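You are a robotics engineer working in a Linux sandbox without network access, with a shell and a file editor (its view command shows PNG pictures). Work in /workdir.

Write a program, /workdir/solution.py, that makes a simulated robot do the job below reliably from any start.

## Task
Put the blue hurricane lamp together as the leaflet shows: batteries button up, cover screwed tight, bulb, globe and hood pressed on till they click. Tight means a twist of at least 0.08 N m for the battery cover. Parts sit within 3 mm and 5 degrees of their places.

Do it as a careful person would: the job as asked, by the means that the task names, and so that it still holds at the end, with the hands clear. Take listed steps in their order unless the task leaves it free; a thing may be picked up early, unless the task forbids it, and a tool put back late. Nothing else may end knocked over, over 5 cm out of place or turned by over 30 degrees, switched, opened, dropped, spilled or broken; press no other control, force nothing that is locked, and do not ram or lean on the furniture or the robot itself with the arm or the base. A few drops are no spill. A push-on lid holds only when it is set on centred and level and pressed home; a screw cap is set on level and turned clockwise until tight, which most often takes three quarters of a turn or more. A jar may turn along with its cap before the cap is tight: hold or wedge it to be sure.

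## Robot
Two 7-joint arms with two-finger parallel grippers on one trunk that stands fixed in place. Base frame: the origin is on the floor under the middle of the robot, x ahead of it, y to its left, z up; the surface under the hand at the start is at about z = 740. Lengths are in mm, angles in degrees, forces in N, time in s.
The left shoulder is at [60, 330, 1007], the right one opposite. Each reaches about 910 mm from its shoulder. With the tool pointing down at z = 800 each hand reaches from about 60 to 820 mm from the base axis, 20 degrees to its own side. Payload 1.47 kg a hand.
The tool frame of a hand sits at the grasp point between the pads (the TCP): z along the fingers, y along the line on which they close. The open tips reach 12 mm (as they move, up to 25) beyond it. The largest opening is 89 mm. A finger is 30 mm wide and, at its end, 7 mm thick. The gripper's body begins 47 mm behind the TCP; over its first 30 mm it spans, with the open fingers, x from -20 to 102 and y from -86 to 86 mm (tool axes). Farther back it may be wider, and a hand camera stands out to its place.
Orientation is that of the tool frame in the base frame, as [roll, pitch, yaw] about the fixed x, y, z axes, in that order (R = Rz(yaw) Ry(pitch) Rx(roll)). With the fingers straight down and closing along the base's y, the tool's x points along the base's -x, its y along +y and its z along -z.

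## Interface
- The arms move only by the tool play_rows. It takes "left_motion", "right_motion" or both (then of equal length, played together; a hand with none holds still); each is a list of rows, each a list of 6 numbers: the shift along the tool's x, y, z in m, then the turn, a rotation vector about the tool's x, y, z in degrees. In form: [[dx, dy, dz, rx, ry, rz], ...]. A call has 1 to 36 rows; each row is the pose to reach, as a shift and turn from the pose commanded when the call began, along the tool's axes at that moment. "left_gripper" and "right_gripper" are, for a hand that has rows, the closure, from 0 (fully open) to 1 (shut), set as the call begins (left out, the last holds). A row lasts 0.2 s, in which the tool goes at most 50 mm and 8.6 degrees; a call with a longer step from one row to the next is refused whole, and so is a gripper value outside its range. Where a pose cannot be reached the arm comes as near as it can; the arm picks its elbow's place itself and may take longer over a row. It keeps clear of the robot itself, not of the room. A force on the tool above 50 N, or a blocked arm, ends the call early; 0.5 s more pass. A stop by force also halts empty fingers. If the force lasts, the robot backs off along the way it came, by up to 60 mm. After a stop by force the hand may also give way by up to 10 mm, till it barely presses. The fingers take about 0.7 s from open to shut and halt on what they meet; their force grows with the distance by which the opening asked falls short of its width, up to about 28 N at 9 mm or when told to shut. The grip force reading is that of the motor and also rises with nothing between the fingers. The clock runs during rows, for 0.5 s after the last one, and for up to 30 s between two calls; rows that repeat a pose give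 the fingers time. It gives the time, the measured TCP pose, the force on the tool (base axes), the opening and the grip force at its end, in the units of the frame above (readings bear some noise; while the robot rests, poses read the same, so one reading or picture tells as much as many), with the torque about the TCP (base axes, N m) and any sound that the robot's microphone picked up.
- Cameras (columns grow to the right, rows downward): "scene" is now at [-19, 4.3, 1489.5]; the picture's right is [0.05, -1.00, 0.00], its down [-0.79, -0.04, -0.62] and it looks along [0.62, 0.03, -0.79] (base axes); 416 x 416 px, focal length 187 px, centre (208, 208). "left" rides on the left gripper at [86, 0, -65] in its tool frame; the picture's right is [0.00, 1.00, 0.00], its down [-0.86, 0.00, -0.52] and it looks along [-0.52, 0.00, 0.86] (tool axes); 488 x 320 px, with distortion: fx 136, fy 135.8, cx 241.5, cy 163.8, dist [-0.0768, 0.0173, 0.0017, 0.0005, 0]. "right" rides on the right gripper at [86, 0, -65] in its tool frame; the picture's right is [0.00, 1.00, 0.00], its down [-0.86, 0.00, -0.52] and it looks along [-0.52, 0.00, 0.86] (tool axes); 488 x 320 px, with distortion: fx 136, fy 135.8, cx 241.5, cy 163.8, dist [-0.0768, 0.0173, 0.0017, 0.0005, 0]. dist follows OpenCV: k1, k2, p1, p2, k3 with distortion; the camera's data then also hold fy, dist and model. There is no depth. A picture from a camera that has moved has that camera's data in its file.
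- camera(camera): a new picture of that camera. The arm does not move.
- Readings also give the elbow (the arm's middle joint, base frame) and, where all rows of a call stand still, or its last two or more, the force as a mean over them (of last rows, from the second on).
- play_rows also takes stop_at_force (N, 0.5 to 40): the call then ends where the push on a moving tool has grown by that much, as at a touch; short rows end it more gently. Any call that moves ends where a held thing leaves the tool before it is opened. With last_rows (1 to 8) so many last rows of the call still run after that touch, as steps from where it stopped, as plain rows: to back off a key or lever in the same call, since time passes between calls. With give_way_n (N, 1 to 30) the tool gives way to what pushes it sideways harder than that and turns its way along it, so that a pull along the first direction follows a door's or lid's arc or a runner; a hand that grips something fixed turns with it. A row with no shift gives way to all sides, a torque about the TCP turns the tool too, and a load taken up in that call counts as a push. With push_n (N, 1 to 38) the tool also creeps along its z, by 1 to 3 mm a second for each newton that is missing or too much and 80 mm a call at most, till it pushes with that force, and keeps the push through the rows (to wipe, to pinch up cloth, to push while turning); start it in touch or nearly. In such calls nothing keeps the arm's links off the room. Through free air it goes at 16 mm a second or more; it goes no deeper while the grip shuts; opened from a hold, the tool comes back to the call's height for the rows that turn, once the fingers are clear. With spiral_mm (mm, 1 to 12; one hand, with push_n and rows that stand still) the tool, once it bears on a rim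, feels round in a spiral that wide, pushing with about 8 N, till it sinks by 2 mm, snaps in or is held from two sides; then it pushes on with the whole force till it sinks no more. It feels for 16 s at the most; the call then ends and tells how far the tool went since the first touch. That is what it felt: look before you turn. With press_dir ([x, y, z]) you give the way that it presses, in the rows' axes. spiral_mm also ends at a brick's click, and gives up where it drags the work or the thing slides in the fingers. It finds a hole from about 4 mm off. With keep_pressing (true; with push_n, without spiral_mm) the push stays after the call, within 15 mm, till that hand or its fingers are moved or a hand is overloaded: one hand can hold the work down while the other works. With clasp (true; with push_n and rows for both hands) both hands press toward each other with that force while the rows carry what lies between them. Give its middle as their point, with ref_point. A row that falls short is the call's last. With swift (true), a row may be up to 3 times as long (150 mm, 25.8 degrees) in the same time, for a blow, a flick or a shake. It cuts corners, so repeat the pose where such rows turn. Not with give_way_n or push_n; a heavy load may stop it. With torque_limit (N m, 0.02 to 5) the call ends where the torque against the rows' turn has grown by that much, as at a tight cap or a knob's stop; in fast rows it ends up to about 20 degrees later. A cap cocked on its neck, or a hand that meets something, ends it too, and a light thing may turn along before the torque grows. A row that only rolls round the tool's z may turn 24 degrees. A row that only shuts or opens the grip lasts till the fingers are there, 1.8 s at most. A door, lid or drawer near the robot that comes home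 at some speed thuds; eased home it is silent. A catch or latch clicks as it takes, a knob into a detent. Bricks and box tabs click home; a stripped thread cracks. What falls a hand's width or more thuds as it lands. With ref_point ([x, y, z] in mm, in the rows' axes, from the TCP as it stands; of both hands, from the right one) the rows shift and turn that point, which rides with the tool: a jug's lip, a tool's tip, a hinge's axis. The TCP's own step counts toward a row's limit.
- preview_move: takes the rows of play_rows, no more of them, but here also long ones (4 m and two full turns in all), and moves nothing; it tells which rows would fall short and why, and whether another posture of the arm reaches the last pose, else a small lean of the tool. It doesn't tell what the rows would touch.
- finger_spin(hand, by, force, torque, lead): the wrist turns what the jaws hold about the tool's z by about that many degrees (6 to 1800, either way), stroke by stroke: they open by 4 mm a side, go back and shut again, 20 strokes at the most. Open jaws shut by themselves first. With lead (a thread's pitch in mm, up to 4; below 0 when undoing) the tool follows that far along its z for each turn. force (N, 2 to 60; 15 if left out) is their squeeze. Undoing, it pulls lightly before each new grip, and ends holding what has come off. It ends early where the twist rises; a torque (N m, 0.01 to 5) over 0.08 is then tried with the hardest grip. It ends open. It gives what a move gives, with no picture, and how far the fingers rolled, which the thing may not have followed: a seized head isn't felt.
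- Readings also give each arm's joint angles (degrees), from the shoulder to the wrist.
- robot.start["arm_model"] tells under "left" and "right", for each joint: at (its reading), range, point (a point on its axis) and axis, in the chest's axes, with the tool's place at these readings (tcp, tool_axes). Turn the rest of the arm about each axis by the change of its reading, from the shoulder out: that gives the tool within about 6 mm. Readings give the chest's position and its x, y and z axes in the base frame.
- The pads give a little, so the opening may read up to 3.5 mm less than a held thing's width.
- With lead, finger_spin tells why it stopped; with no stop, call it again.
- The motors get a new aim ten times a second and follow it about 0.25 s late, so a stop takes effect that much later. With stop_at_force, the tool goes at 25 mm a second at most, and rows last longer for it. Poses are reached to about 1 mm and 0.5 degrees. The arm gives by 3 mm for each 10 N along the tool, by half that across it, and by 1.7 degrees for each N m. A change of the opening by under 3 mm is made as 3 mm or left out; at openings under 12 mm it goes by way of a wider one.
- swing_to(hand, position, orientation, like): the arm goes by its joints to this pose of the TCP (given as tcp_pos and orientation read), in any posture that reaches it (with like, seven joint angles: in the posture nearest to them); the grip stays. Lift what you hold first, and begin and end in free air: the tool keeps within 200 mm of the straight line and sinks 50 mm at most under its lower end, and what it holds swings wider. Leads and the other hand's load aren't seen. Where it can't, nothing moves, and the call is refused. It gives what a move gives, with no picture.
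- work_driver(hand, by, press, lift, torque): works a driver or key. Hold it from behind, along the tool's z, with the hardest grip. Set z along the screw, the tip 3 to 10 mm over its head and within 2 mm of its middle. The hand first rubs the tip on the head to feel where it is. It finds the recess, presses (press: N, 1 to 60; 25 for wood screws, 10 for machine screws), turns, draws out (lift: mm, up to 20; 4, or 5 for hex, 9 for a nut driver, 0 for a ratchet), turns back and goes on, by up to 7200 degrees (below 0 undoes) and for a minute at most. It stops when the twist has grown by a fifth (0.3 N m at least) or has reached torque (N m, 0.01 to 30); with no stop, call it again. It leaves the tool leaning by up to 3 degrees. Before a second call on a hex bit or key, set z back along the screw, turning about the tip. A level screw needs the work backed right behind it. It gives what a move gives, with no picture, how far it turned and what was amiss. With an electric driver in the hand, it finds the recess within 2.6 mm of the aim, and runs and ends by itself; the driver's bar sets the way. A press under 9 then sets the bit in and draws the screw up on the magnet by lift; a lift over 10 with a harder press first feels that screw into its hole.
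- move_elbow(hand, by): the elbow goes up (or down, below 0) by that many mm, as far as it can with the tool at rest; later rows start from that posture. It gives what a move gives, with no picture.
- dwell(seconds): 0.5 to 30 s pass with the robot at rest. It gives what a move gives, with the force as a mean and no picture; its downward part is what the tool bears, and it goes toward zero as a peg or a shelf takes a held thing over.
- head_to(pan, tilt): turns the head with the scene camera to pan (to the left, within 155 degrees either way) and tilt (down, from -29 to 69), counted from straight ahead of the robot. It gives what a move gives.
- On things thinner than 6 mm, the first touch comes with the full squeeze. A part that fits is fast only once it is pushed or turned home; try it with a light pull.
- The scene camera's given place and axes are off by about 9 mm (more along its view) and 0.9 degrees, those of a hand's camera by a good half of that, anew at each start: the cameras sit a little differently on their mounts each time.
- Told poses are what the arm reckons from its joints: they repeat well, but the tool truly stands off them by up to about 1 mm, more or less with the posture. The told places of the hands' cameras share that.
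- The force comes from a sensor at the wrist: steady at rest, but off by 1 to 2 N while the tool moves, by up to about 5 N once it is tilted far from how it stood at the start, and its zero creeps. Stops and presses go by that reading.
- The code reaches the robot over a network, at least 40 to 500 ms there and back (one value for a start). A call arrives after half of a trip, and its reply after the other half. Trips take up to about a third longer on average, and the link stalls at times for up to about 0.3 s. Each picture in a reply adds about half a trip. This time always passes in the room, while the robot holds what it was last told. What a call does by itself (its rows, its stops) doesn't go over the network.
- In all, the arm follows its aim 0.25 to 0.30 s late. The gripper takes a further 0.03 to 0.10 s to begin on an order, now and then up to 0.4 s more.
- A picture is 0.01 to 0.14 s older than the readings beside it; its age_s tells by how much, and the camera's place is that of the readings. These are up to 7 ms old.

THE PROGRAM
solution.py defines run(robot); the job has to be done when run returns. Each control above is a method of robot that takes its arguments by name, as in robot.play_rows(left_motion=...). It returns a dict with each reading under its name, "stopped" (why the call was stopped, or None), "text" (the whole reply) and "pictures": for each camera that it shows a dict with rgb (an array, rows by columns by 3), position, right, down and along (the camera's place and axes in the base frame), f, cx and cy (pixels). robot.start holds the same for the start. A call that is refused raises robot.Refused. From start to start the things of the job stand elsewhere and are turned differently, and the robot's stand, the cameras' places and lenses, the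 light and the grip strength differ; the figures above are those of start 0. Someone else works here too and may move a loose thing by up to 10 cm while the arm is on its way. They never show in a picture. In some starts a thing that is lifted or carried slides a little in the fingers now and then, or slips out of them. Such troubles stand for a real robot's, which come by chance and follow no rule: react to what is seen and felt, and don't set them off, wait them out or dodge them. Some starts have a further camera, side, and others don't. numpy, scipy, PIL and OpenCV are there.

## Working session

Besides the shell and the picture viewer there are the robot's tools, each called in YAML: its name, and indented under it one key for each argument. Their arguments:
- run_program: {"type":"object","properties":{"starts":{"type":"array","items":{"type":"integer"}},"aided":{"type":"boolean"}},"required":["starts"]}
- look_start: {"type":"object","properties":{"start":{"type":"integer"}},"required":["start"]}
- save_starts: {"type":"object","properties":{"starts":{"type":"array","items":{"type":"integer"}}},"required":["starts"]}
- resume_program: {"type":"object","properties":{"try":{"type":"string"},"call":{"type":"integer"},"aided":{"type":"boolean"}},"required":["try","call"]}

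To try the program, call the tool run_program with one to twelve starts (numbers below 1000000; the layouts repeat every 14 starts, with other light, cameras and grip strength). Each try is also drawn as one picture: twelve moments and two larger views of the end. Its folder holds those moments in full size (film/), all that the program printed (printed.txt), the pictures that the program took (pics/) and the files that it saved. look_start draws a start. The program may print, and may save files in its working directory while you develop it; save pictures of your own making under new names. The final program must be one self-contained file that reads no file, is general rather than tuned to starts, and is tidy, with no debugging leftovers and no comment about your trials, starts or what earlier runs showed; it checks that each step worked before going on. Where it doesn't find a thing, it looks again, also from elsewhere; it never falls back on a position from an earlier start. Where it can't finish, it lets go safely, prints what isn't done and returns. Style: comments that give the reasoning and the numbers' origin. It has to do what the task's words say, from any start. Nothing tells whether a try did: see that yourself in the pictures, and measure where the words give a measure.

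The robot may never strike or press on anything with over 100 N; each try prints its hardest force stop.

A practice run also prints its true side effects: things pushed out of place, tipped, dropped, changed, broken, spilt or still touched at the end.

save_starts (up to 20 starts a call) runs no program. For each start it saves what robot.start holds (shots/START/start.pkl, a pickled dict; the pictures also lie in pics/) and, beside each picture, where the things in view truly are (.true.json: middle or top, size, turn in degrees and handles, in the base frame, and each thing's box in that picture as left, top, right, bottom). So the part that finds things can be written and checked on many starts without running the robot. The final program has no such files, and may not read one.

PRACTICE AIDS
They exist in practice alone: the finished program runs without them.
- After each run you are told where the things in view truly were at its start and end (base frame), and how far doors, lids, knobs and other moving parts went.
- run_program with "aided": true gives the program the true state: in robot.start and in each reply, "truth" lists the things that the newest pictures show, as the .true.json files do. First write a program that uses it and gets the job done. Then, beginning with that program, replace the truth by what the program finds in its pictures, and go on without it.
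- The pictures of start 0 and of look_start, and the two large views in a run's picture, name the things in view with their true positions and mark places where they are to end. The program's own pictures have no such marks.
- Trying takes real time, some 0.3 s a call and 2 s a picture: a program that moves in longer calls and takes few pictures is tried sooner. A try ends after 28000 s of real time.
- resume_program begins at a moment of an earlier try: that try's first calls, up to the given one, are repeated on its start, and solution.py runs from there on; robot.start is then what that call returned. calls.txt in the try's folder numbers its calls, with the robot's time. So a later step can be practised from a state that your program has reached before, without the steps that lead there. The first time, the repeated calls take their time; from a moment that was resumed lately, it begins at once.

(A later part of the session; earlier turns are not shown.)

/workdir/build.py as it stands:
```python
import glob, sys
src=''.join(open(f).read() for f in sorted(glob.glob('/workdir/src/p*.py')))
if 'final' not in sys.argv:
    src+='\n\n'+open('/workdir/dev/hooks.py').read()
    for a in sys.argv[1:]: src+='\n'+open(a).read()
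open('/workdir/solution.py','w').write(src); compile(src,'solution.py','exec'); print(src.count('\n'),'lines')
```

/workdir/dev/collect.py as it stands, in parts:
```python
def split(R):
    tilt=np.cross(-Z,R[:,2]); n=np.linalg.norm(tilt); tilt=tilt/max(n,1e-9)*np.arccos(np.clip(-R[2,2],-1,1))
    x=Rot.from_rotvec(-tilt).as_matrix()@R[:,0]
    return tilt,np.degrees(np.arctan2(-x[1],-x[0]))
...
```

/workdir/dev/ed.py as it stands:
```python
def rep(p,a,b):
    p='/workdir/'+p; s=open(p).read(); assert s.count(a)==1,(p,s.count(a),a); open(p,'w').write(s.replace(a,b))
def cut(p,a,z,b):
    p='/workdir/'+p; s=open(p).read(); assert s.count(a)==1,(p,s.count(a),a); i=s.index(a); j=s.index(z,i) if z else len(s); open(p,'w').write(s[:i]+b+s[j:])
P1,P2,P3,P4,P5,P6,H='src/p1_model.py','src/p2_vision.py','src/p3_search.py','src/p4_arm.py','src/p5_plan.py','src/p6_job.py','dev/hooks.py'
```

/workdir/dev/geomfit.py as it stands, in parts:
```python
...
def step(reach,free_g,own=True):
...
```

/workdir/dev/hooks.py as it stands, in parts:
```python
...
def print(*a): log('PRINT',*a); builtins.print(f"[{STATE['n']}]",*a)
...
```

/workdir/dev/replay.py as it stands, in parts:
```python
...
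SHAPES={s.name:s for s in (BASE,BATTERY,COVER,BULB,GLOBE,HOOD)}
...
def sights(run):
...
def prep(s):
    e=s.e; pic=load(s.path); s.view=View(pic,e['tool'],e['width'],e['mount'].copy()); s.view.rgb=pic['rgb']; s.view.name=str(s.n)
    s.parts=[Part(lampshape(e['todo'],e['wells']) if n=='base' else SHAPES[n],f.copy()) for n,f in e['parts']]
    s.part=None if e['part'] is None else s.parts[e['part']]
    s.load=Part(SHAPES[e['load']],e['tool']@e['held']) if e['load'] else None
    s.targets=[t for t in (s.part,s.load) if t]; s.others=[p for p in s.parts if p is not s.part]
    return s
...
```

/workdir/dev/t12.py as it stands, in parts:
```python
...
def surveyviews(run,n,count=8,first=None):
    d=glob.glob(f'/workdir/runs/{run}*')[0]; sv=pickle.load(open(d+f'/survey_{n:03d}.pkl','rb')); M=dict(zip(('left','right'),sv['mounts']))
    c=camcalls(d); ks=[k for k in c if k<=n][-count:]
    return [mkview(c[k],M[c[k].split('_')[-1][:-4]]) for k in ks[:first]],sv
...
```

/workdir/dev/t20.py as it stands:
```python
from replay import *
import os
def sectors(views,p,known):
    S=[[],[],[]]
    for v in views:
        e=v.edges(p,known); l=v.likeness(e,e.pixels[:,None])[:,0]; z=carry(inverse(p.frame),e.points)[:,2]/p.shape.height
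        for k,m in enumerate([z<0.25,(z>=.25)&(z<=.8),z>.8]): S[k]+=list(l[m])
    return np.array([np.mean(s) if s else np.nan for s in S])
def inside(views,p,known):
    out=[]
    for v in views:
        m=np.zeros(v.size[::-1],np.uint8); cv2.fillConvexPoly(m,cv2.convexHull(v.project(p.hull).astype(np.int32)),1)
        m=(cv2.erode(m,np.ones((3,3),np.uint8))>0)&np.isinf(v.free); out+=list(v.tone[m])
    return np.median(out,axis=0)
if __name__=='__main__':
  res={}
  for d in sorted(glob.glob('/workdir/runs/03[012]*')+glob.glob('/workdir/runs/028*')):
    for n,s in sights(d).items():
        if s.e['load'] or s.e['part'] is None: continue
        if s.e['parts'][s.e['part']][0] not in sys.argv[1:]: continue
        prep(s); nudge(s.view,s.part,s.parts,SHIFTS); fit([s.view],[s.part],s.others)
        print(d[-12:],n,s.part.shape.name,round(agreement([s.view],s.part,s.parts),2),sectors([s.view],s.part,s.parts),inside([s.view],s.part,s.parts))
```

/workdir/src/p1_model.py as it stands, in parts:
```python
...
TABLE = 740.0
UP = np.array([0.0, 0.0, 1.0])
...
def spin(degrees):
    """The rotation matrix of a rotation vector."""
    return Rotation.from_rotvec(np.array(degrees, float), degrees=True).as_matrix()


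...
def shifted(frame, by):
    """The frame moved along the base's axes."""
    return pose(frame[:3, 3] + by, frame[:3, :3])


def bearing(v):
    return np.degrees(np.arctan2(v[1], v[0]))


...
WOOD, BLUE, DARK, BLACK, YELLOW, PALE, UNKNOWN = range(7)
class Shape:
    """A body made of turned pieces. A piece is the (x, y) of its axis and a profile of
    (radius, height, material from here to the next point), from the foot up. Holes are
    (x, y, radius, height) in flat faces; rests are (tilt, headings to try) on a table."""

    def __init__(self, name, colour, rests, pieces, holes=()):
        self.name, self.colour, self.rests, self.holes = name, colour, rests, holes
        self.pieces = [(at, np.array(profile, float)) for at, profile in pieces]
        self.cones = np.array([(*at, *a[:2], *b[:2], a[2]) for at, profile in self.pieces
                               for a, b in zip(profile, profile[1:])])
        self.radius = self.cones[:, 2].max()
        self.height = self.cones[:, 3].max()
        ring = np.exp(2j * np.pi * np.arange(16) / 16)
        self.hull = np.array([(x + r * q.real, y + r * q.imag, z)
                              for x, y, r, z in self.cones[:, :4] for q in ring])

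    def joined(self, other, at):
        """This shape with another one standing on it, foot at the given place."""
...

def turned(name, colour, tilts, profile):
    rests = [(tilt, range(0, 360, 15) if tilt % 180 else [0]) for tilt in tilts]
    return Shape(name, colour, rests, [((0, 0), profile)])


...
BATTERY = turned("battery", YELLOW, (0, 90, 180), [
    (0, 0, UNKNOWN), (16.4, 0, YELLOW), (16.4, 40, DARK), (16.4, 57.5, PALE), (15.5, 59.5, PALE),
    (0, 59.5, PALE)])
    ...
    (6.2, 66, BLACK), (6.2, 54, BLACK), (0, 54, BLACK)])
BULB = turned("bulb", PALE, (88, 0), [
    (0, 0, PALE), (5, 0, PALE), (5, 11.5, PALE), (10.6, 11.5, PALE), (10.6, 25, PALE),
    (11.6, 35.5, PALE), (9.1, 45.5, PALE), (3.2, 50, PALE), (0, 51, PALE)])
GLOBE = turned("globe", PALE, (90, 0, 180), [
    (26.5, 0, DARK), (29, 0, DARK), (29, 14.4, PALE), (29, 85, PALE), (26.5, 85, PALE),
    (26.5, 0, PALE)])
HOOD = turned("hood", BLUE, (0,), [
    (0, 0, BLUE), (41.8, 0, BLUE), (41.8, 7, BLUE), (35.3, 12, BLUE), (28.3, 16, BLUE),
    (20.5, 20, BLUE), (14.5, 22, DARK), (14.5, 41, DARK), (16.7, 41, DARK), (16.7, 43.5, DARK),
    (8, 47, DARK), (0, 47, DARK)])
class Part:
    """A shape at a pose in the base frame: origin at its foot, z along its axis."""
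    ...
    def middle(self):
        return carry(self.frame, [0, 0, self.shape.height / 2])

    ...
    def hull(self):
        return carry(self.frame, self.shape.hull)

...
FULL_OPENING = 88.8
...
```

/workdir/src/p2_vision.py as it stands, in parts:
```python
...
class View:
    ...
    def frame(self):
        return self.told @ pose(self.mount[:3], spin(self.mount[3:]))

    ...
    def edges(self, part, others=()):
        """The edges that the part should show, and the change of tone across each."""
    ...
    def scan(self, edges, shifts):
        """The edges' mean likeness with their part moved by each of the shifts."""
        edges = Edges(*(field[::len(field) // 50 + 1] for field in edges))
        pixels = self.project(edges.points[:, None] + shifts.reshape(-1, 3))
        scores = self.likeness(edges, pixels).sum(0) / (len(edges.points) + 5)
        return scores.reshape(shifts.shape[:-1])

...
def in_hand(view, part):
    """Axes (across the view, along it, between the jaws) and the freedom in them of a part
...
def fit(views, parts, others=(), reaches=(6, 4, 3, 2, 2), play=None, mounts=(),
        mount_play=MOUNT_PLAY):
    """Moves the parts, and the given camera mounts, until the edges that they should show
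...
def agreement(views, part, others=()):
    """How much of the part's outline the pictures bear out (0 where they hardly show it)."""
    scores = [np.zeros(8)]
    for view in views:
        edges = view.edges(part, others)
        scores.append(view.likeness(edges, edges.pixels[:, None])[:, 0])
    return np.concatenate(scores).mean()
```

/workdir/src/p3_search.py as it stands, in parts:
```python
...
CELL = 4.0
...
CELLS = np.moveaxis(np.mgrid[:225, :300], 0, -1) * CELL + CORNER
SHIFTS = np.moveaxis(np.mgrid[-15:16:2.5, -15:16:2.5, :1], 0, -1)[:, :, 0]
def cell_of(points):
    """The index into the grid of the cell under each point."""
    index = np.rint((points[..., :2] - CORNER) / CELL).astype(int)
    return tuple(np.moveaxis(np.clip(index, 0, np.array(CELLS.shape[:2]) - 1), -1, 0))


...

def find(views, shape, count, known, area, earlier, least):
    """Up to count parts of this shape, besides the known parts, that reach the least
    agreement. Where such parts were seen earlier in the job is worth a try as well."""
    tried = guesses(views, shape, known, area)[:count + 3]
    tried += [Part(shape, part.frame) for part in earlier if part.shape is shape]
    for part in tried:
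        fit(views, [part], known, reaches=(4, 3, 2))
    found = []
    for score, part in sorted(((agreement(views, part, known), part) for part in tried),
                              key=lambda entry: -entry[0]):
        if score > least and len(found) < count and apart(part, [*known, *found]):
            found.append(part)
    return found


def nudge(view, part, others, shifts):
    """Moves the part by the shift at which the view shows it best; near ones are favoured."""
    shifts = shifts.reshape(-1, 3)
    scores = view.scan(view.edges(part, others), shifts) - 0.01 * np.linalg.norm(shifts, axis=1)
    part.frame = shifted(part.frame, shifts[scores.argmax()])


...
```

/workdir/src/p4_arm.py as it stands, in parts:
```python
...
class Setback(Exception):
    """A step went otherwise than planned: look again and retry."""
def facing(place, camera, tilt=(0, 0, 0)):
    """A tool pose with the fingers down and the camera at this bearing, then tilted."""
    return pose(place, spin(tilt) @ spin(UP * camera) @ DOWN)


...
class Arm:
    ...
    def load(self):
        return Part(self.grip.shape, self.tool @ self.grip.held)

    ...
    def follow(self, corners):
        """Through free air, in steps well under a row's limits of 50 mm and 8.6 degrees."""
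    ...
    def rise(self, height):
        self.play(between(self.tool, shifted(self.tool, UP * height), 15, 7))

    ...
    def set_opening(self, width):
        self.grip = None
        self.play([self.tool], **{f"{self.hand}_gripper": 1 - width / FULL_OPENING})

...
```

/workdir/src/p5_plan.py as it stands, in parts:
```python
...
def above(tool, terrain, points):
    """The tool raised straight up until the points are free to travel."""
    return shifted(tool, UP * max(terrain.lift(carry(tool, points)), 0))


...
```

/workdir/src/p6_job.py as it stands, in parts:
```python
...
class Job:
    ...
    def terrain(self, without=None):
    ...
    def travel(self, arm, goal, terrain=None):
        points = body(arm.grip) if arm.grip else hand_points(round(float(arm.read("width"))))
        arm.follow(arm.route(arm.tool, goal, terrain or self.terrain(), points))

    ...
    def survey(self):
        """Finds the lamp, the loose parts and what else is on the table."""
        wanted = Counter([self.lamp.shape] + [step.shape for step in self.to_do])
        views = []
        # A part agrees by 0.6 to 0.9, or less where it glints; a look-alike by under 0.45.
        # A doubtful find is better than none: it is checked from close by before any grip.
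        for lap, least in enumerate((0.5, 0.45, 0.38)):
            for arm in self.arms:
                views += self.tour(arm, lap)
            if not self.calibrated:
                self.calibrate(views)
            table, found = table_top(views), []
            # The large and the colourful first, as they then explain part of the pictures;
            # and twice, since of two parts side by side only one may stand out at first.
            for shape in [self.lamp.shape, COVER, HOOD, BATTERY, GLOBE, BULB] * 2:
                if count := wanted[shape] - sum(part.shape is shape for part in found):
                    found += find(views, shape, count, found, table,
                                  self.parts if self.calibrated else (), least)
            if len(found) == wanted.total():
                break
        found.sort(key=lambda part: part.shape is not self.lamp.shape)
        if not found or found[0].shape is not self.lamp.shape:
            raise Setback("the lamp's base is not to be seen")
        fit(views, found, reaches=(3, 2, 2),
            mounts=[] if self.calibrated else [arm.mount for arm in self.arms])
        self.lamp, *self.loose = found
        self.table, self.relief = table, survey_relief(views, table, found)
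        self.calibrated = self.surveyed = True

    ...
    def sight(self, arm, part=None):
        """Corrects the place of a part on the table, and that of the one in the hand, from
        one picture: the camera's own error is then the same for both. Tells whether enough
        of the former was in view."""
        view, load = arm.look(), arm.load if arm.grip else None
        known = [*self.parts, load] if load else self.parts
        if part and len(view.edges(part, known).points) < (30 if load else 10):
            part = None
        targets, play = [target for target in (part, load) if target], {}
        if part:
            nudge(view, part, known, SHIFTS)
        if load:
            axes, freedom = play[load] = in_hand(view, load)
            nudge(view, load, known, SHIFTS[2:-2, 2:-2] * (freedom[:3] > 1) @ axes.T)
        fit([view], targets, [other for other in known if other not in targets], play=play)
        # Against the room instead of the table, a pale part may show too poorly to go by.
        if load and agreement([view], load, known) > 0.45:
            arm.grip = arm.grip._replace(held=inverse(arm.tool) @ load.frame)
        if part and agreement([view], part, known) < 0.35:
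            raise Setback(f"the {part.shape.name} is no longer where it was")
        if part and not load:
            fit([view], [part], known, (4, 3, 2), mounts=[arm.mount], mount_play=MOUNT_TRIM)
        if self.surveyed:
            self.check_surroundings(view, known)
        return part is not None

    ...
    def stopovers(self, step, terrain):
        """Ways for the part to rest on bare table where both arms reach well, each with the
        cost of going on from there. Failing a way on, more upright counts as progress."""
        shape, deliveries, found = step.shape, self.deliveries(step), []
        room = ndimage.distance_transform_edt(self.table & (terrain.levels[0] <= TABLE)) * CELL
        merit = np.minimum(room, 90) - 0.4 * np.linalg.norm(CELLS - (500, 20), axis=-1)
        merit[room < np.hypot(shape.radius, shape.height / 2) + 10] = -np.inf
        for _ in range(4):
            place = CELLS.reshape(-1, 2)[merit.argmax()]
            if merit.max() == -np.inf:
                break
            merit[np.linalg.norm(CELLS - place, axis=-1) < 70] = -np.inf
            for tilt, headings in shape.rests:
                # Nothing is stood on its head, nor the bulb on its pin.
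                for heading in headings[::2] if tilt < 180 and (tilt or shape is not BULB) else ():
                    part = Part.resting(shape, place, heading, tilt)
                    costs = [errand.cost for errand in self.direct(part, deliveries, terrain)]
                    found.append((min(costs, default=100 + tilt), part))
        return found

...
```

View /workdir/view/a.png

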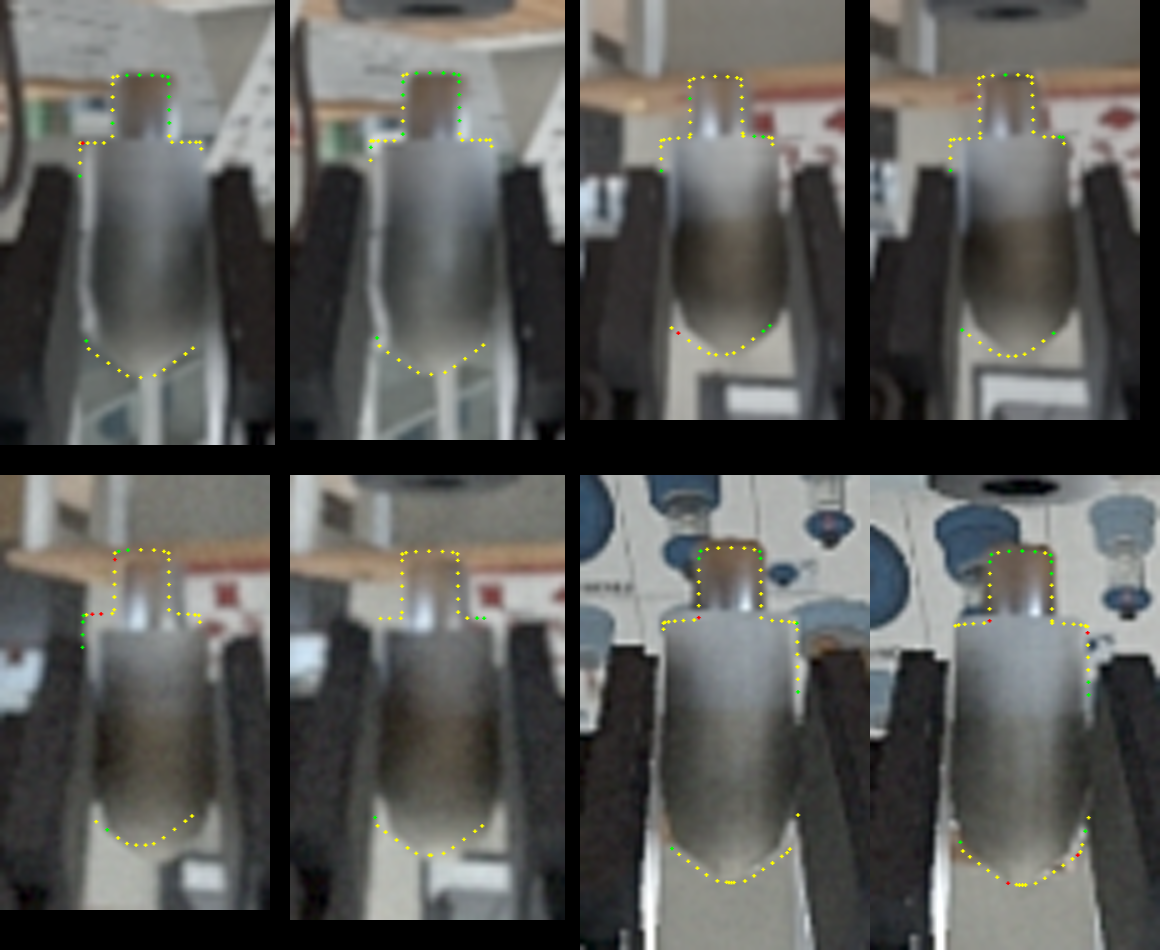

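```bash
cd /workdir/dev; cat > t23.py <<'E'
from replay import *
# perturbs the in-hand prior and looks at the spread of the fits
import replay
def trial(s,dx,pen,reaches):
    prep(s); v=s.view; known=[*s.parts,s.load]
    axes,fr=in_hand(v,s.load); s.load.frame=shifted(s.load.frame,dx*axes[:,0])
    if s.part: nudge(v,s.part,known,SHIFTS)
    sh=(SHIFTS[2:-2,2:-2]*(fr[:3]>1)@axes.T).reshape(-1,3)
    sc=v.scan(v.edges(s.load,known),sh)-pen*np.linalg.norm(sh,axis=1)
    f0=s.load.frame.copy(); s.load.frame=shifted(s.load.frame,sh[sc.argmax()])
    fit([v],s.targets,[o for o in known if o not in s.targets],play={s.load:(axes,fr)},reaches=reaches)
    return (s.load.frame[:3,3]-f0[:3,3])@axes[:,0]+dx, agreement([v],s.load,known)
for r,ns in (('032_start101',(159,162)),('032_start100',(176,179)),('032_start102',(179,182)),('032_start104',(194,197)),('031_start11',(213,216)),('030_start8',(200,203)),('028_start6',(202,205)),('028_start4',(244,247)),('028_start2',(224,227))):
    S=sights(r)
    for n in ns:
        for pen,re_ in ((0.01,(6,4,3,2,2)),(0.03,(6,4,3,2,2)),(0.03,(3,2,2))):
            o=np.array([trial(S[n],dx,pen,re_) for dx in (-6,-3,-1,-.5,0,.5,1,3,6)])
            print(r[-8:],n,pen,len(re_),o[:,0].round(1),o[:,1].round(2))
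E
python3 t23.py
```

```text
start101 159 0.01 5 [-1.8 -1.6 -1.  -0.6 -0.3 -0.1  1.3 -0.1  1.3] [0.5  0.48 0.5  0.52 0.51 0.54 0.57 0.54 0.57]
start101 159 0.03 5 [-1.8 -1.6 -1.  -0.6 -0.3 -0.1  1.3 -0.1  1.3] [0.5  0.48 0.5  0.52 0.51 0.54 0.57 0.54 0.57]
start101 159 0.03 3 [-2.6 -1.9 -1.  -0.8 -0.1  0.4  1.3  0.4  1.3] [0.51 0.5  0.5  0.52 0.55 0.44 0.58 0.44 0.58]
start101 162 0.01 5 [-5.1  1.6  1.6  1.6 -4.8  1.5  1.5  1.5  1.5] [0.62 0.65 0.65 0.65 0.51 0.65 0.65 0.65 0.65]
start101 162 0.03 5 [-5.1 -4.9  1.6  1.6  1.4  1.5  1.5  1.5  1.5] [0.62 0.57 0.65 0.65 0.65 0.65 0.65 0.65 0.65]
start101 162 0.03 3 [-5.5 -5.3  1.6  1.6  1.5  1.5  1.6  1.5  1.6] [0.61 0.61 0.65 0.65 0.65 0.65 0.65 0.65 0.65]
start100 176 0.01 5 [-2.5 -2.3  0.8  1.   0.9  0.9  1.   0.9  1. ] [0.48 0.5  0.58 0.58 0.58 0.58 0.58 0.58 0.58]
start100 176 0.03 5 [-2.5 -2.3  0.8  0.8  0.9  0.9  1.   0.9  1. ] [0.48 0.5  0.58 0.58 0.58 0.58 0.58 0.58 0.58]
start100 176 0.03 3 [-2.9 -2.5  0.5  0.9  0.9  0.9  1.   0.9  1. ] [0.51 0.48 0.58 0.58 0.58 0.58 0.58 0.58 0.58]
start100 179 0.01 5 [-0.2 -0.1 -0.2 -0.1 -0.1 -0.  -0.  -0.  -0. ] [0.56 0.56 0.56 0.56 0.56 0.56 0.56 0.56 0.56]
start100 179 0.03 5 [-6.5 -0.1 -0.2 -0.1 -0.1 -0.  -0.  -0.  -0. ] [0.52 0.56 0.56 0.56 0.56 0.56 0.56 0.56 0.56]
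start100 179 0.03 3 [-6.3 -0.1 -0.2 -0.1 -0.1 -0.  -0.  -0.  -0. ] [0.54 0.56 0.56 0.56 0.56 0.56 0.56 0.56 0.56]
start102 179 0.01 5 [-4.8  0.2  0.2  0.2  0.3  0.3  0.4  0.3  0.4] [0.32 0.61 0.61 0.61 0.61 0.61 0.6  0.61 0.6 ]
start102 179 0.03 5 [-4.8  0.2  0.2  0.2  0.3  0.3  0.4  0.3  0.4] [0.32 0.61 0.61 0.61 0.61 0.61 0.6  0.61 0.6 ]
start102 179 0.03 3 [-5.1  0.2  0.1  0.2  0.3  0.3  0.4  0.3  0.4] [0.33 0.61 0.6  0.61 0.61 0.61 0.6  0.61 0.6 ]
start102 182 0.01 5 [0.  0.  0.  0.  0.1 0.1 0.2 0.1 0.2] [0.57 0.57 0.57 0.57 0.55 0.55 0.56 0.55 0.56]
start102 182 0.03 5 [0.  0.  0.  0.  0.1 0.1 0.2 0.1 0.2] [0.57 0.57 0.57 0.57 0.55 0.55 0.56 0.55 0.56]
start102 182 0.03 3 [0.  0.  0.  0.  0.1 0.1 0.2 0.1 0.2] [0.57 0.57 0.57 0.57 0.56 0.56 0.56 0.56 0.56]
start104 194 0.01 5 [-3.3 -3.2  1.1  1.1  1.1  1.1  1.1  1.1  1.1] [0.47 0.47 0.61 0.6  0.61 0.6  0.6  0.6  0.6 ]
start104 194 0.03 5 [-4.1 -3.2  1.1  1.1  1.1  1.1  1.1  1.1  1.1] [0.47 0.47 0.61 0.6  0.61 0.6  0.6  0.6  0.6 ]
start104 194 0.03 3 [-5.4 -3.2  1.1  1.2  1.   1.   1.1  1.   1.1] [0.53 0.47 0.6  0.6  0.6  0.6  0.6  0.6  0.6 ]
start104 197 0.01 5 [-0.1 -0.1 -0.1 -0.1 -0.   0.   0.   0.   0. ] [0.6 0.6 0.6 0.6 0.6 0.6 0.6 0.6 0.6]
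start104 197 0.03 5 [-5.4 -0.1 -0.1 -0.1 -0.   0.   0.   0.   0. ] [0.53 0.6  0.6  0.6  0.6  0.6  0.6  0.6  0.6 ]
start104 197 0.03 3 [-5.5 -0.1 -0.1 -0.1 -0.   0.   0.   0.   0. ] [0.53 0.6  0.6  0.6  0.6  0.6  0.6  0.6  0.6 ]
_start11 213 0.01 5 [-1.8 -1.6 -0.9 -0.8 -0.4  0.5  0.8  0.5  0.8] [0.53 0.52 0.53 0.52 0.52 0.44 0.44 0.44 0.44]
_start11 213 0.03 5 [-1.8 -1.6 -0.9 -0.8 -0.4  0.5  0.8  1.1  0.8] [0.53 0.52 0.53 0.52 0.52 0.44 0.44 0.52 0.44]
_start11 213 0.03 3 [-2.2 -1.9 -1.  -0.6  0.1  0.8  1.   1.3  1. ] [0.49 0.52 0.53 0.52 0.49 0.45 0.51 0.57 0.51]
_start11 216 0.01 5 [ 1.3  1.4  1.3  1.4  1.2 -4.   1.3 -4.   1.3] [0.63 0.62 0.63 0.62 0.63 0.51 0.63 0.51 0.63]
_start11 216 0.03 5 [-4.5  1.4  1.3  1.2  1.2  1.2  1.3  1.4  1.3] [0.54 0.62 0.63 0.63 0.63 0.63 0.63 0.62 0.63]
_start11 216 0.03 3 [-4.9  1.4  1.3  0.9  1.2  1.3  1.3  1.5  1.3] [0.55 0.62 0.63 0.62 0.64 0.63 0.63 0.62 0.63]
0_start8 200 0.01 5 [-4.6 -1.5 -0.7 -0.6 -0.6 -0.6 -0.7 -0.6 -0.7] [0.52 0.57 0.62 0.62 0.62 0.62 0.62 0.62 0.62]
0_start8 200 0.03 5 [-4.6 -1.5 -0.7 -0.6 -0.6 -0.6 -0.7 -0.6 -0.7] [0.52 0.57 0.62 0.62 0.62 0.62 0.62 0.62 0.62]
0_start8 200 0.03 3 [-4.9 -3.2 -0.7 -0.7 -0.6 -0.6 -0.7 -0.6 -0.7] [0.51 0.47 0.62 0.62 0.62 0.62 0.62 0.62 0.62]
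0_start8 203 0.01 5 [-5.6  0.4  0.3  0.4  0.4  0.5  0.5  0.5  0.5] [0.51 0.58 0.59 0.58 0.58 0.58 0.58 0.58 0.58]
0_start8 203 0.03 5 [-5.6  0.4  0.3  0.4  0.4  0.5  0.5  0.5  0.5] [0.51 0.58 0.59 0.58 0.58 0.58 0.58 0.58 0.58]
0_start8 203 0.03 3 [-5.6  0.4  0.3  0.4  0.4  0.5  0.5  0.5  0.5] [0.51 0.59 0.59 0.59 0.58 0.58 0.58 0.58 0.58]
8_start6 202 0.01 5 [-5.1  0.  -0.1  0.   0.2  0.3  0.4  1.   0.4] [0.5  0.45 0.46 0.45 0.45 0.45 0.44 0.44 0.44]
8_start6 202 0.03 5 [-5.1  0.  -0.1  0.   0.2  0.3  0.4  1.   0.4] [0.5  0.45 0.46 0.45 0.45 0.45 0.44 0.44 0.44]
8_start6 202 0.03 3 [-5.3 -0.  -0.3 -0.   0.2  0.3  0.6  1.1  0.6] [0.54 0.47 0.45 0.47 0.45 0.45 0.45 0.44 0.45]
8_start6 205 0.01 5 [-8.1 -0.2 -0.2 -0.2 -0.1 -0.1 -0.  -0.1 -0. ] [0.53 0.48 0.49 0.48 0.47 0.47 0.46 0.47 0.46]
8_start6 205 0.03 5 [-8.1 -0.2 -0.2 -0.2 -0.1 -0.1 -0.  -0.1 -0. ] [0.53 0.48 0.49 0.48 0.47 0.47 0.46 0.47 0.46]
8_start6 205 0.03 3 [-8.3 -0.1 -0.2 -0.1 -0.1 -0.   0.  -0.   0. ] [0.59 0.48 0.48 0.48 0.47 0.46 0.46 0.46 0.46]
8_start4 244 0.01 5 [-2.8 -2.7 -0.2 -0.1 -0.   0.   0.   0.   0. ] [0.43 0.43 0.56 0.56 0.56 0.55 0.55 0.55 0.56]
8_start4 244 0.03 5 [-4.1 -2.7 -0.2 -0.1 -0.   0.   0.   0.   0. ] [0.48 0.43 0.56 0.56 0.56 0.55 0.55 0.55 0.56]
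8_start4 244 0.03 3 [-5.1 -2.9 -0.3 -0.1 -0.   0.   0.1  0.   0.1] [0.43 0.47 0.56 0.56 0.56 0.56 0.55 0.56 0.55]
8_start4 247 0.01 5 [0.  0.1 0.  0.1 0.1 0.1 0.2 0.1 0.1] [0.65 0.65 0.65 0.65 0.65 0.65 0.65 0.65 0.65]
8_start4 247 0.03 5 [-5.3  0.1  0.   0.1  0.1  0.1  0.2  0.1  0.1] [0.49 0.65 0.65 0.65 0.65 0.65 0.65 0.65 0.65]
8_start4 247 0.03 3 [-5.4  0.1  0.   0.1  0.1  0.1  0.2  0.1  0.2] [0.5  0.65 0.65 0.65 0.65 0.65 0.65 0.65 0.64]
8_start2 224 0.01 5 [-4.8  0.4  0.2  0.4  0.5  0.6  0.8  0.6  0.8] [0.41 0.53 0.5  0.53 0.54 0.54 0.52 0.54 0.53]
8_start2 224 0.03 5 [-4.8  0.4  0.2  0.4  0.5  0.6  0.8  0.6  0.8] [0.41 0.53 0.5  0.53 0.54 0.54 0.52 0.54 0.53]
8_start2 224 0.03 3 [-5.1  0.1 -0.2  0.1  0.4  0.6  1.1  0.6  1.1] [0.52 0.49 0.49 0.49 0.53 0.55 0.55 0.55 0.56]
8_start2 227 0.01 5 [0.6 0.6 0.6 0.6 0.7 0.7 0.7 0.7 0.7] [0.65 0.64 0.65 0.64 0.64 0.64 0.64 0.64 0.64]
8_start2 227 0.03 5 [0.6 0.6 0.6 0.6 0.7 0.7 0.7 0.7 0.7] [0.65 0.64 0.65 0.64 0.64 0.64 0.64 0.64 0.64]
8_start2 227 0.03 3 [0.6 0.6 0.6 0.6 0.7 0.7 0.7 0.7 0.7] [0.65 0.65 0.65 0.65 0.64 0.64 0.64 0.64 0.64]
```

```bash
cd /workdir/dev; sed -i 's/SHIFTS\[2:-2,2:-2\]\*/SHIFTS*0.55*/; s/for pen,re_ in .*:$/for pen,re_ in ((0.01,(6,4,3,2,2)),(0.015,(4,3,2,2))):/' t23.py; python3 t23.py | cut -c1-68
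```

```text
start101 159 0.01 5 [-1.7 -1.6 -1.  -0.6 -0.3 -0.9 -0.5  1.3  1.4] [
start101 159 0.015 4 [-1.9 -1.7 -1.  -0.8 -0.3  0.2 -0.6  1.4  1.4] 
start101 162 0.01 5 [-5.1  1.5  1.4  1.5  1.5  1.5  1.5  1.6  1.6] [
start101 162 0.015 4 [-5.4 -4.3  1.5  1.5  1.5  1.5  1.5  1.6  1.6] 
start100 176 0.01 5 [-2.6 -2.3  0.9  1.   0.9  0.9  1.   0.9  1. ] [
start100 176 0.015 4 [-3.2 -2.5  0.9  1.   0.9  0.9  1.   1.   1. ] 
start100 179 0.01 5 [-0.1 -0.1 -0.2 -0.1 -0.1 -0.1 -0.1 -0.1 -0. ] [
start100 179 0.015 4 [-0.1 -0.1 -0.2 -0.1 -0.1 -0.2 -0.1 -0.1 -0.1] 
start102 179 0.01 5 [-4.6  0.2  0.3  0.2  0.3  0.3  0.4  0.4  0.3] [
start102 179 0.015 4 [-5.2  0.3  0.3  0.2  0.3  0.3  0.4  0.4  0.3] 
start102 182 0.01 5 [0.  0.1 0.1 0.  0.1 0.  0.1 0.1 0.1] [0.57 0.56
start102 182 0.015 4 [0.  0.1 0.  0.  0.1 0.  0.1 0.1 0.1] [0.57 0.5
start104 194 0.01 5 [-3.4 -3.2  1.1  1.1  1.1  1.1  1.1  1.1  1.1] [
start104 194 0.015 4 [-3.5 -3.2  1.1  1.1  1.1  1.   1.1  1.1  1.1] 
start104 197 0.01 5 [-0.1 -0.  -0.1 -0.1 -0.  -0.1 -0.1 -0.   0. ] [
start104 197 0.015 4 [-0.1 -0.  -0.1 -0.1 -0.  -0.1 -0.1 -0.   0. ] 
_start11 213 0.01 5 [-1.8 -1.6 -0.9 -0.8  0.9  0.9  0.8  0.9  0.5] [
_start11 213 0.015 4 [-1.9 -1.8 -1.  -0.7  1.   1.1  0.9  1.   0.8] 
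_start11 216 0.01 5 [1.3 1.3 1.4 1.3 1.3 1.4 1.3 1.4 1.4] [0.63 0.63
_start11 216 0.015 4 [-4.2  1.3  1.4  1.3  1.3  1.4  1.3  1.3  1.4] 
0_start8 200 0.01 5 [-4.3 -1.5 -0.7 -0.6 -0.6 -0.7 -0.6 -0.6 -0.7] [
0_start8 200 0.015 4 [-4.5 -3.1 -0.7 -0.7 -0.6 -0.7 -0.6 -0.6 -0.7] 
0_start8 203 0.01 5 [0.4 0.4 0.5 0.4 0.4 0.5 0.4 0.5 0.5] [0.58 0.58
0_start8 203 0.015 4 [0.4 0.4 0.4 0.4 0.4 0.4 0.4 0.5 0.4] [0.58 0.5
8_start6 202 0.01 5 [-5.1 -0.3 -0.1 -0.5 -0.3 -0.2 -0.1  0.6  0.3] [
8_start6 202 0.015 4 [-5.2 -0.5 -0.2 -0.6  0.2 -0.2  0.   0.8  0.2] 
8_start6 205 0.01 5 [-8.3 -8.4 -0.2 -0.2 -0.3 -0.1 -0.2 -0.1 -0.1] [
8_start6 205 0.015 4 [-8.1 -8.4 -0.2 -0.2 -0.2 -0.1 -0.1 -0.1 -0.1] 
8_start4 244 0.01 5 [-3.3 -2.7 -0.2 -0.1 -0.  -0.1 -0.1  0.  -0. ] [
8_start4 244 0.015 4 [-3.8 -2.8 -0.2 -0.1 -0.  -0.1 -0.1  0.   0. ] 
8_start4 247 0.01 5 [0.1 0.1 0.1 0.1 0.1 0.1 0.1 0.1 0.1] [0.65 0.65
8_start4 247 0.015 4 [0.  0.1 0.  0.  0.1 0.1 0.1 0.1 0.1] [0.65 0.6
8_start2 224 0.01 5 [-4.6  0.4  0.6  0.8  1.2  0.6  0.8  0.5  0.6] [
8_start2 224 0.015 4 [-4.6  0.4  0.6  0.8  1.2  0.6  0.9  0.6  0.6] 
8_start2 227 0.01 5 [0.6 0.6 0.7 0.6 0.7 0.7 0.7 0.7 0.8] [0.64 0.64
8_start2 227 0.015 4 [0.6 0.7 0.7 0.6 0.7 0.7 0.7 0.7 0.8] [0.64 0.6
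```

```bash
cd /workdir/dev; cat > t24.py <<'E'
from t12 import *
from t20 import sectors
for d in sorted(glob.glob('/workdir/runs/03[012]*')+glob.glob('/workdir/runs/028_*'))[int(sys.argv[1])::2]:
    fs=sorted(glob.glob(d+'/survey_*.pkl'))
    if not fs: continue
    f=fs[0]; n=int(f[-7:-4]); views,sv=surveyviews(d.split('/')[-1],n,8); P=[Part(SHAPES[k],fr) for k,fr in sv['parts']]
    out=[]
    for sh in (BULB,GLOBE,BATTERY,HOOD):
        t=[p for p in P if p.shape is sh]
        F=find(views,sh,1,P,sv['table'],(),0)
        out.append(f"{sh.name} {agreement(views,t[0],P):.2f}/{np.nanmin(sectors(views,t[0],P)):.2f} F "+(f"{agreement(views,F[0],P):.2f}/{np.nanmin(sectors(views,F[0],P)):.2f}" if F else '  -  /  - '))
    print(d[-12:],*out,sep=' | ',flush=True)
E
(python3 t24.py 0 > /tmp/a0 2>&1 &  python3 t24.py 1 > /tmp/a1 2>&1; wait); cat /tmp/a0 /tmp/a1
```

```text
s/028_start1 | bulb 0.84/0.86 F 0.61/0.39 | globe 0.88/0.88 F 0.50/0.47 | battery 0.77/0.71 F 0.33/0.24 | hood 0.88/0.67 F 0.32/0.06
s/028_start3 | bulb 0.78/0.82 F 0.50/0.61 | globe 0.85/0.84 F 0.32/0.21 | battery 0.78/0.74 F   -  /  -  | hood 0.87/0.60 F 0.23/-0.01
s/028_start5 | bulb 0.82/0.86 F 0.58/0.52 | globe 0.86/0.83 F 0.39/0.18 | battery 0.77/0.66 F 0.27/0.12 | hood 0.87/0.67 F 0.29/0.04
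/030_start10 | bulb 0.84/0.88 F 0.62/0.61 | globe 0.81/0.79 F 0.38/0.14 | battery 0.78/0.75 F 0.33/0.23 | hood 0.86/0.67 F 0.29/-0.08
/030_start12 | bulb 0.81/0.84 F 0.62/0.67 | globe 0.88/0.88 F 0.37/0.17 | battery 0.80/0.67 F 0.29/0.30 | hood 0.88/0.69 F 0.38/0.11
s/030_start7 | bulb 0.83/0.87 F 0.58/0.51 | globe 0.85/0.84 F 0.35/0.01 | battery 0.79/0.73 F 0.27/0.16 | hood 0.88/0.70 F 0.33/-0.04
s/030_start9 | bulb 0.80/0.83 F 0.63/0.61 | globe 0.83/0.80 F 0.40/0.28 | battery 0.77/0.71 F 0.31/0.20 | hood 0.86/0.61 F 0.33/-0.13
032_start100 | bulb 0.79/0.80 F 0.51/0.48 | globe 0.86/0.86 F 0.33/0.20 | battery 0.78/0.70 F   -  /  -  | hood 0.87/0.54 F 0.24/0.03
032_start102 | bulb 0.81/0.84 F 0.60/0.54 | globe 0.84/0.83 F 0.41/0.09 | battery 0.79/0.70 F 0.32/0.15 | hood 0.89/0.76 F 0.33/-0.07
032_start104 | bulb 0.79/0.82 F 0.56/0.44 | globe 0.88/0.89 F 0.33/0.22 | battery 0.80/0.75 F 0.28/0.30 | hood 0.86/0.62 F 0.29/0.01
032_start106 | bulb 0.82/0.85 F 0.58/0.59 | globe 0.87/0.87 F 0.39/0.26 | battery 0.80/0.71 F 0.31/0.21 | hood 0.88/0.75 F 0.26/-0.12
032_start108 | bulb 0.83/0.87 F 0.65/0.65 | globe 0.81/0.80 F 0.38/0.27 | battery 0.79/0.70 F 0.31/0.33 | hood 0.86/0.70 F 0.35/0.19
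032_start111 | bulb 0.80/0.83 F 0.58/0.51 | globe 0.85/0.85 F 0.37/0.28 | battery 0.78/0.74 F 0.38/0.27 | hood 0.86/0.68 F 0.35/-0.07
s/028_start2 | bulb 0.82/0.85 F 0.53/0.52 | globe 0.87/0.86 F 0.33/0.33 | battery 0.76/0.66 F   -  /  -  | hood 0.86/0.55 F 0.25/-0.25
s/028_start4 | bulb 0.80/0.83 F 0.56/0.51 | globe 0.85/0.85 F 0.40/0.12 | battery 0.77/0.69 F 0.28/0.35 | hood 0.88/0.69 F 0.28/-0.04
s/028_start6 | bulb 0.80/0.84 F 0.60/0.61 | globe 0.89/0.89 F 0.53/0.66 | battery 0.79/0.69 F 0.27/0.33 | hood 0.86/0.65 F 0.29/0.01
/030_start11 | bulb 0.80/0.82 F 0.60/0.54 | globe 0.86/0.85 F 0.31/0.26 | battery 0.81/0.79 F   -  /  -  | hood 0.86/0.58 F 0.35/0.27
/030_start13 | bulb 0.81/0.84 F 0.59/0.42 | globe 0.85/0.85 F 0.42/0.25 | battery 0.78/0.72 F 0.31/0.20 | hood 0.87/0.70 F 0.33/-0.02
s/030_start8 | bulb 0.83/0.89 F 0.59/0.60 | globe 0.88/0.88 F 0.46/0.21 | battery 0.80/0.71 F 0.30/0.15 | hood 0.87/0.65 F 0.27/-0.04
/031_start11 | bulb 0.80/0.82 F 0.57/0.50 | globe 0.86/0.85 F 0.33/0.01 | battery 0.78/0.76 F   -  /  -  | hood 0.86/0.58 F 0.33/0.07
032_start101 | bulb 0.80/0.85 F 0.52/0.31 | globe 0.87/0.87 F 0.32/0.27 | battery 0.79/0.73 F   -  /  -  | hood 0.89/0.65 F 0.23/-0.04
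032_start103 | bulb 0.81/0.84 F 0.60/0.53 | globe 0.86/0.83 F 0.39/0.05 | battery 0.76/0.66 F 0.31/0.34 | hood 0.86/0.56 F 0.27/-0.00
032_start105 | bulb 0.84/0.90 F 0.61/0.56 | globe 0.85/0.84 F 0.36/0.04 | battery 0.79/0.71 F 0.34/0.26 | hood 0.88/0.62 F 0.35/-0.00
032_start107 | bulb 0.79/0.81 F 0.56/0.48 | globe 0.83/0.81 F 0.35/-0.03 | battery 0.78/0.73 F 0.32/0.25 | hood 0.86/0.68 F 0.33/0.05
032_start110 | bulb 0.80/0.84 F 0.59/0.42 | globe 0.88/0.88 F 0.46/0.12 | battery 0.80/0.69 F 0.33/0.24 | hood 0.86/0.63 F 0.29/0.07
/032_start99 | bulb 0.85/0.89 F 0.63/0.65 | globe 0.90/0.90 F 0.38/0.16 | battery 0.78/0.68 F 0.35/0.18 | hood 0.89/0.69 F 0.35/-0.09
```

```bash
cd /workdir; for s in bulb globe battery hood cover base; do echo -n "$s: "; grep -h "sight $s moved" runs/02[89]*/log.txt runs/03[012]*/log.txt | sed 's/.*agree \([-0-9.]*\).*/\1/' | sort -n | head -22 | tr '\n' ' '; echo; done; cat dev/t14.py
```

```text
bulb: 0.48 0.52 0.52 0.53 0.55 0.64 0.64 0.65 0.65 0.65 0.65 0.66 0.66 0.67 0.67 0.67 0.67 0.68 0.68 0.68 0.69 0.69 
globe: 0.01 0.06 0.65 0.67 0.69 0.71 0.71 0.73 0.73 0.74 0.74 0.74 0.75 0.79 0.82 0.82 0.84 0.85 0.86 0.86 0.86 0.86 
battery: 0.02 0.03 0.05 0.05 0.07 0.42 0.60 0.65 0.65 0.66 0.68 0.69 0.69 0.70 0.70 0.70 0.71 0.71 0.71 0.71 0.71 0.72 
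hood: -0.05 -0.02 0.80 0.80 0.80 0.81 0.81 0.81 0.81 0.81 0.83 0.83 0.84 0.84 0.84 0.84 0.85 0.85 0.85 0.85 0.85 0.85 
cover: -0.04 0.03 0.73 0.73 0.76 0.76 0.76 0.77 0.77 0.77 0.79 0.79 0.79 0.79 0.79 0.79 0.80 0.80 0.80 0.80 0.80 0.81 
base: 0.00 0.30 0.41 0.41 0.44 0.44 0.45 0.46 0.46 0.47 0.48 0.48 0.49 0.49 0.53 0.54 0.55 0.57 0.57 0.59 0.60 0.60 
from replay import *
for f in sorted(glob.glob('/workdir/src/p[456]*.py')): exec(compile(open(f).read(),f,'exec'),globals())
SHAPES={s.name:s for s in (BASE,BATTERY,COVER,BULB,GLOBE,HOOD)}
class R: start={}
def job(run,n,todo):
    sv=pickle.load(open(glob.glob(f'/workdir/runs/{run}*')[0]+f'/survey_{n:03d}.pkl','rb'))
    j=Job(R); P=[Part(SHAPES[k],f) for k,f in sv['parts']]; j.lamp,*j.loose=P; j.table=sv['table']; j.relief=sv['relief']; j.to_do=LEAFLET[-todo:]
    return j
if __name__=='__main__':
    j=job('028_start1',186,3)
    b=[p for p in j.loose if p.shape is BULB][0]; print(b.middle,bearing(b.axis),lean(b.axis))
    T=j.terrain(without=b)
    for arm in j.arms:
      for k,g in enumerate(BULB_ON.grips+BULB_ON.spares):
        hand=np.vstack([hand_points(g.width), hand_points(g.opening)])
        o=[]
        for f in turns(b.frame):
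            t=f@inverse(g.held); s=arm.strain(t)
            if s<np.inf: o.append((round(s,1),round(arm.strain(shifted(t,70*UP)),1),T.crowding(carry(t,hand))))
        print(arm.hand,k,o)
    h=T.levels[0]; f=cv2.applyColorMap(((h-TABLE)*2).clip(0,255).astype(np.uint8),cv2.COLORMAP_TURBO); f[j.table&(h<=TABLE)]=90
    f[cell_of(b.hull)]=255
    cv2.imwrite('/workdir/view/a.png',cv2.resize(f[::-1,::-1],None,fx=2,fy=2,interpolation=0))
```

```bash
cd /workdir; cat > dev/e.py <<'E'
from ed import *
rep(P1,'''    (x, y, radius, height) in flat faces; rests are (tilt, headings to try) on a table."""

    def __init__(self, name, colour, rests, pieces, holes=()):
        self.name, self.colour, self.rests, self.holes = name, colour, rests, holes
''','''    (x, y, radius, height) in flat faces; rests are (tilt, headings to try) on a table.
    mimic is how well other things can agree with its outline in pictures from above."""

    def __init__(self, name, colour, rests, pieces, holes=(), mimic=0.38):
        self.name, self.colour, self.rests = name, colour, rests
        self.holes, self.mimic = holes, mimic
''')
rep(P1,'''def turned(name, colour, tilts, profile):''','''def turned(name, colour, tilts, profile, **more):''')
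rep(P1,'''rests, [((0, 0), profile)])''','''rests, [((0, 0), profile)], **more)''')
rep(P1,'''BULB = turned(''','''# A stretch of any pale stick looks much like the bulb, and a thick one a little like the globe.
BULB = turned(''')
rep(P1,'''(3.2, 50, PALE), (0, 51, PALE)])''','''(3.2, 50, PALE), (0, 51, PALE)], mimic=0.65)''')
rep(P1,'''    (26.5, 0, PALE)])''','''    (26.5, 0, PALE)], mimic=0.53)''')
rep(P3,'''def find(views, shape, count, known, area, earlier, least):
    """Up to count parts of this shape, besides the known parts, that reach the least
    agreement. Where such parts were seen earlier in the job is worth a try as well."""''',
'''def find(views, shape, count, known, area, earlier, margin):
    """Up to count parts of this shape, besides the known parts, that beat a look-alike by the
    margin. Where such parts were seen earlier in the job is worth a try as well."""''')
rep(P3,'''        if score > least and len''','''        if score > shape.mimic + margin and len''')
cut(P6,'''        # A part agrees by 0.6 to 0.9''','''            for arm in self.arms:
                views +=''','''        # A part agrees by about 0.8, less where it glints or lies against something. So the
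        # more pictures there are, the less it has to stand out.
        for lap, margin in enumerate((0.08, 0.05, 0.02)):
''')
rep(P6,'''self.parts if self.calibrated else (), least)''','''self.parts if self.calibrated else (), margin)''')
rep(P6,'''SHIFTS[2:-2, 2:-2] * (freedom[:3] > 1) @ axes.T)''','''SHIFTS / 2 * (freedom[:3] > 1) @ axes.T)''')
rep(P6,'''        if part and agreement([view], part, known) < 0.35:''','''        # From close by, parts and look-alikes alike agree by a tenth less than from above.
        if part and agreement([view], part, known) < part.shape.mimic - 0.07:''')
rep(P6,'''        merit = np.minimum(room, 90) - 0.4 * np.linalg.norm(CELLS - (500, 20), axis=-1)
''','''        # Round things roll, so they are better kept 200 mm from the table's edges.
        peril = np.maximum(200 - ndimage.distance_transform_edt(self.table) * CELL, 0)
        merit = np.minimum(room, 90) - 0.4 * np.linalg.norm(CELLS - (500, 20), axis=-1) - 0.6 * peril
''')
rep(P6,'''                    found.append((min(costs, default=100 + tilt), part))''','''                    found.append((min(costs, default=100 + tilt) + peril[cell_of(place)] / 50, part))''')
E
cd dev && python3 e.py && cd .. && cat > dev/f1.py <<'E'
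# fault: the first DROP part is let fall, leaning, on a free place
_put_on=Job.put_on; FAULT=dict(done=set())
def put_on(self,arm,step,frame):
    nm=step.shape.name
    if nm in DROP and nm not in FAULT['done']:
        FAULT['done'].add(nm); T=self.terrain(); h,t=DROP[nm]
        p=min(self.stopovers(step,T),key=lambda s:s[0])[1]
        pl=np.array([*p.middle[:2],900.]); cam=bearing(pl-arm.shoulder)
        g=facing(pl,cam,spin(UP*cam)@[0,t,0]); self.travel(arm,g)
        arm.follow([shifted(g,UP*(TABLE+h-arm.load.hull[:,2].min()))])
        arm.set_opening(FULL_OPENING); arm.rise(80)
        raise Setback('injected drop')
    return _put_on(self,arm,step,frame)
Job.put_on=put_on
E
echo "DROP=dict(battery=(15,-45))" > dev/f1a.py; python3 build.py dev/f1a.py dev/f1.py
```

```text
1458 lines
```

run_program:
  starts: [112]
  aided: true

```text
start 112: the program ran to its end; ended at 1033 s after 498 calls; force stops 0; side effects: none; picture: runs/036_start112/film.png
truly, at the start (base frame, mm): lamp base middle [535.0, 66.0, 760.0], turned -145.0 degrees; yellow battery middle [353.0, 275.0, 770.0], turned -63.0 degrees; yellow battery middle [627.0, 339.0, 770.0], turned -43.0 degrees; yellow battery middle [489.0, 260.0, 770.0], turned 31.0 degrees; battery cover middle [468.0, -112.0, 773.0], turned -151.0 degrees; lamp bulb middle [423.0, 132.0, 751.0], turned -55.0 degrees; lamp globe middle [590.0, 216.0, 769.0], turned 7.0 degrees; lamp hood middle [671.0, -108.0, 763.0], turned 119.0 degrees; driftwood stick middle [600.0, 565.0, 747.0], turned -2.0 degrees; driftwood stick middle [620.0, 625.0, 747.0], turned -2.0 degrees; driftwood stick middle [590.0, 505.0, 747.0], turned 1.0 degrees
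truly, at the end (base frame, mm): lamp base middle [537.0, 72.0, 760.0], turned -160.0 degrees; yellow battery middle [551.0, 89.0, 777.0], turned -163.0 degrees; battery cover middle [537.0, 72.0, 803.0], turned -140.0 degrees; lamp bulb middle [537.0, 72.0, 850.0], turned 147.0 degrees; lamp globe middle [537.0, 72.0, 856.0], turned 83.0 degrees; lamp hood middle [537.0, 72.0, 914.0], turned 139.0 degrees; driftwood stick middle [590.0, 505.0, 747.0], turned 1.0 degrees; driftwood stick middle [600.0, 565.0, 747.0], turned -2.0 degrees; driftwood stick middle [620.0, 625.0, 747.0], turned -2.0 degrees
[45] Setback: injected drop.
[114] Setback: the battery has slipped out of the right hand.
[180] Setback: the battery has slipped out of the right hand.
[316] The bulb has not gone home; lining it up again.
[341] The bulb has not gone home; lining it up again.
[366] The bulb has not gone home; lining it up again.
[366] Setback: the bulb won't go home.
[498] The lamp is put together.
498 calls, clock 1032.6, real 651s
```

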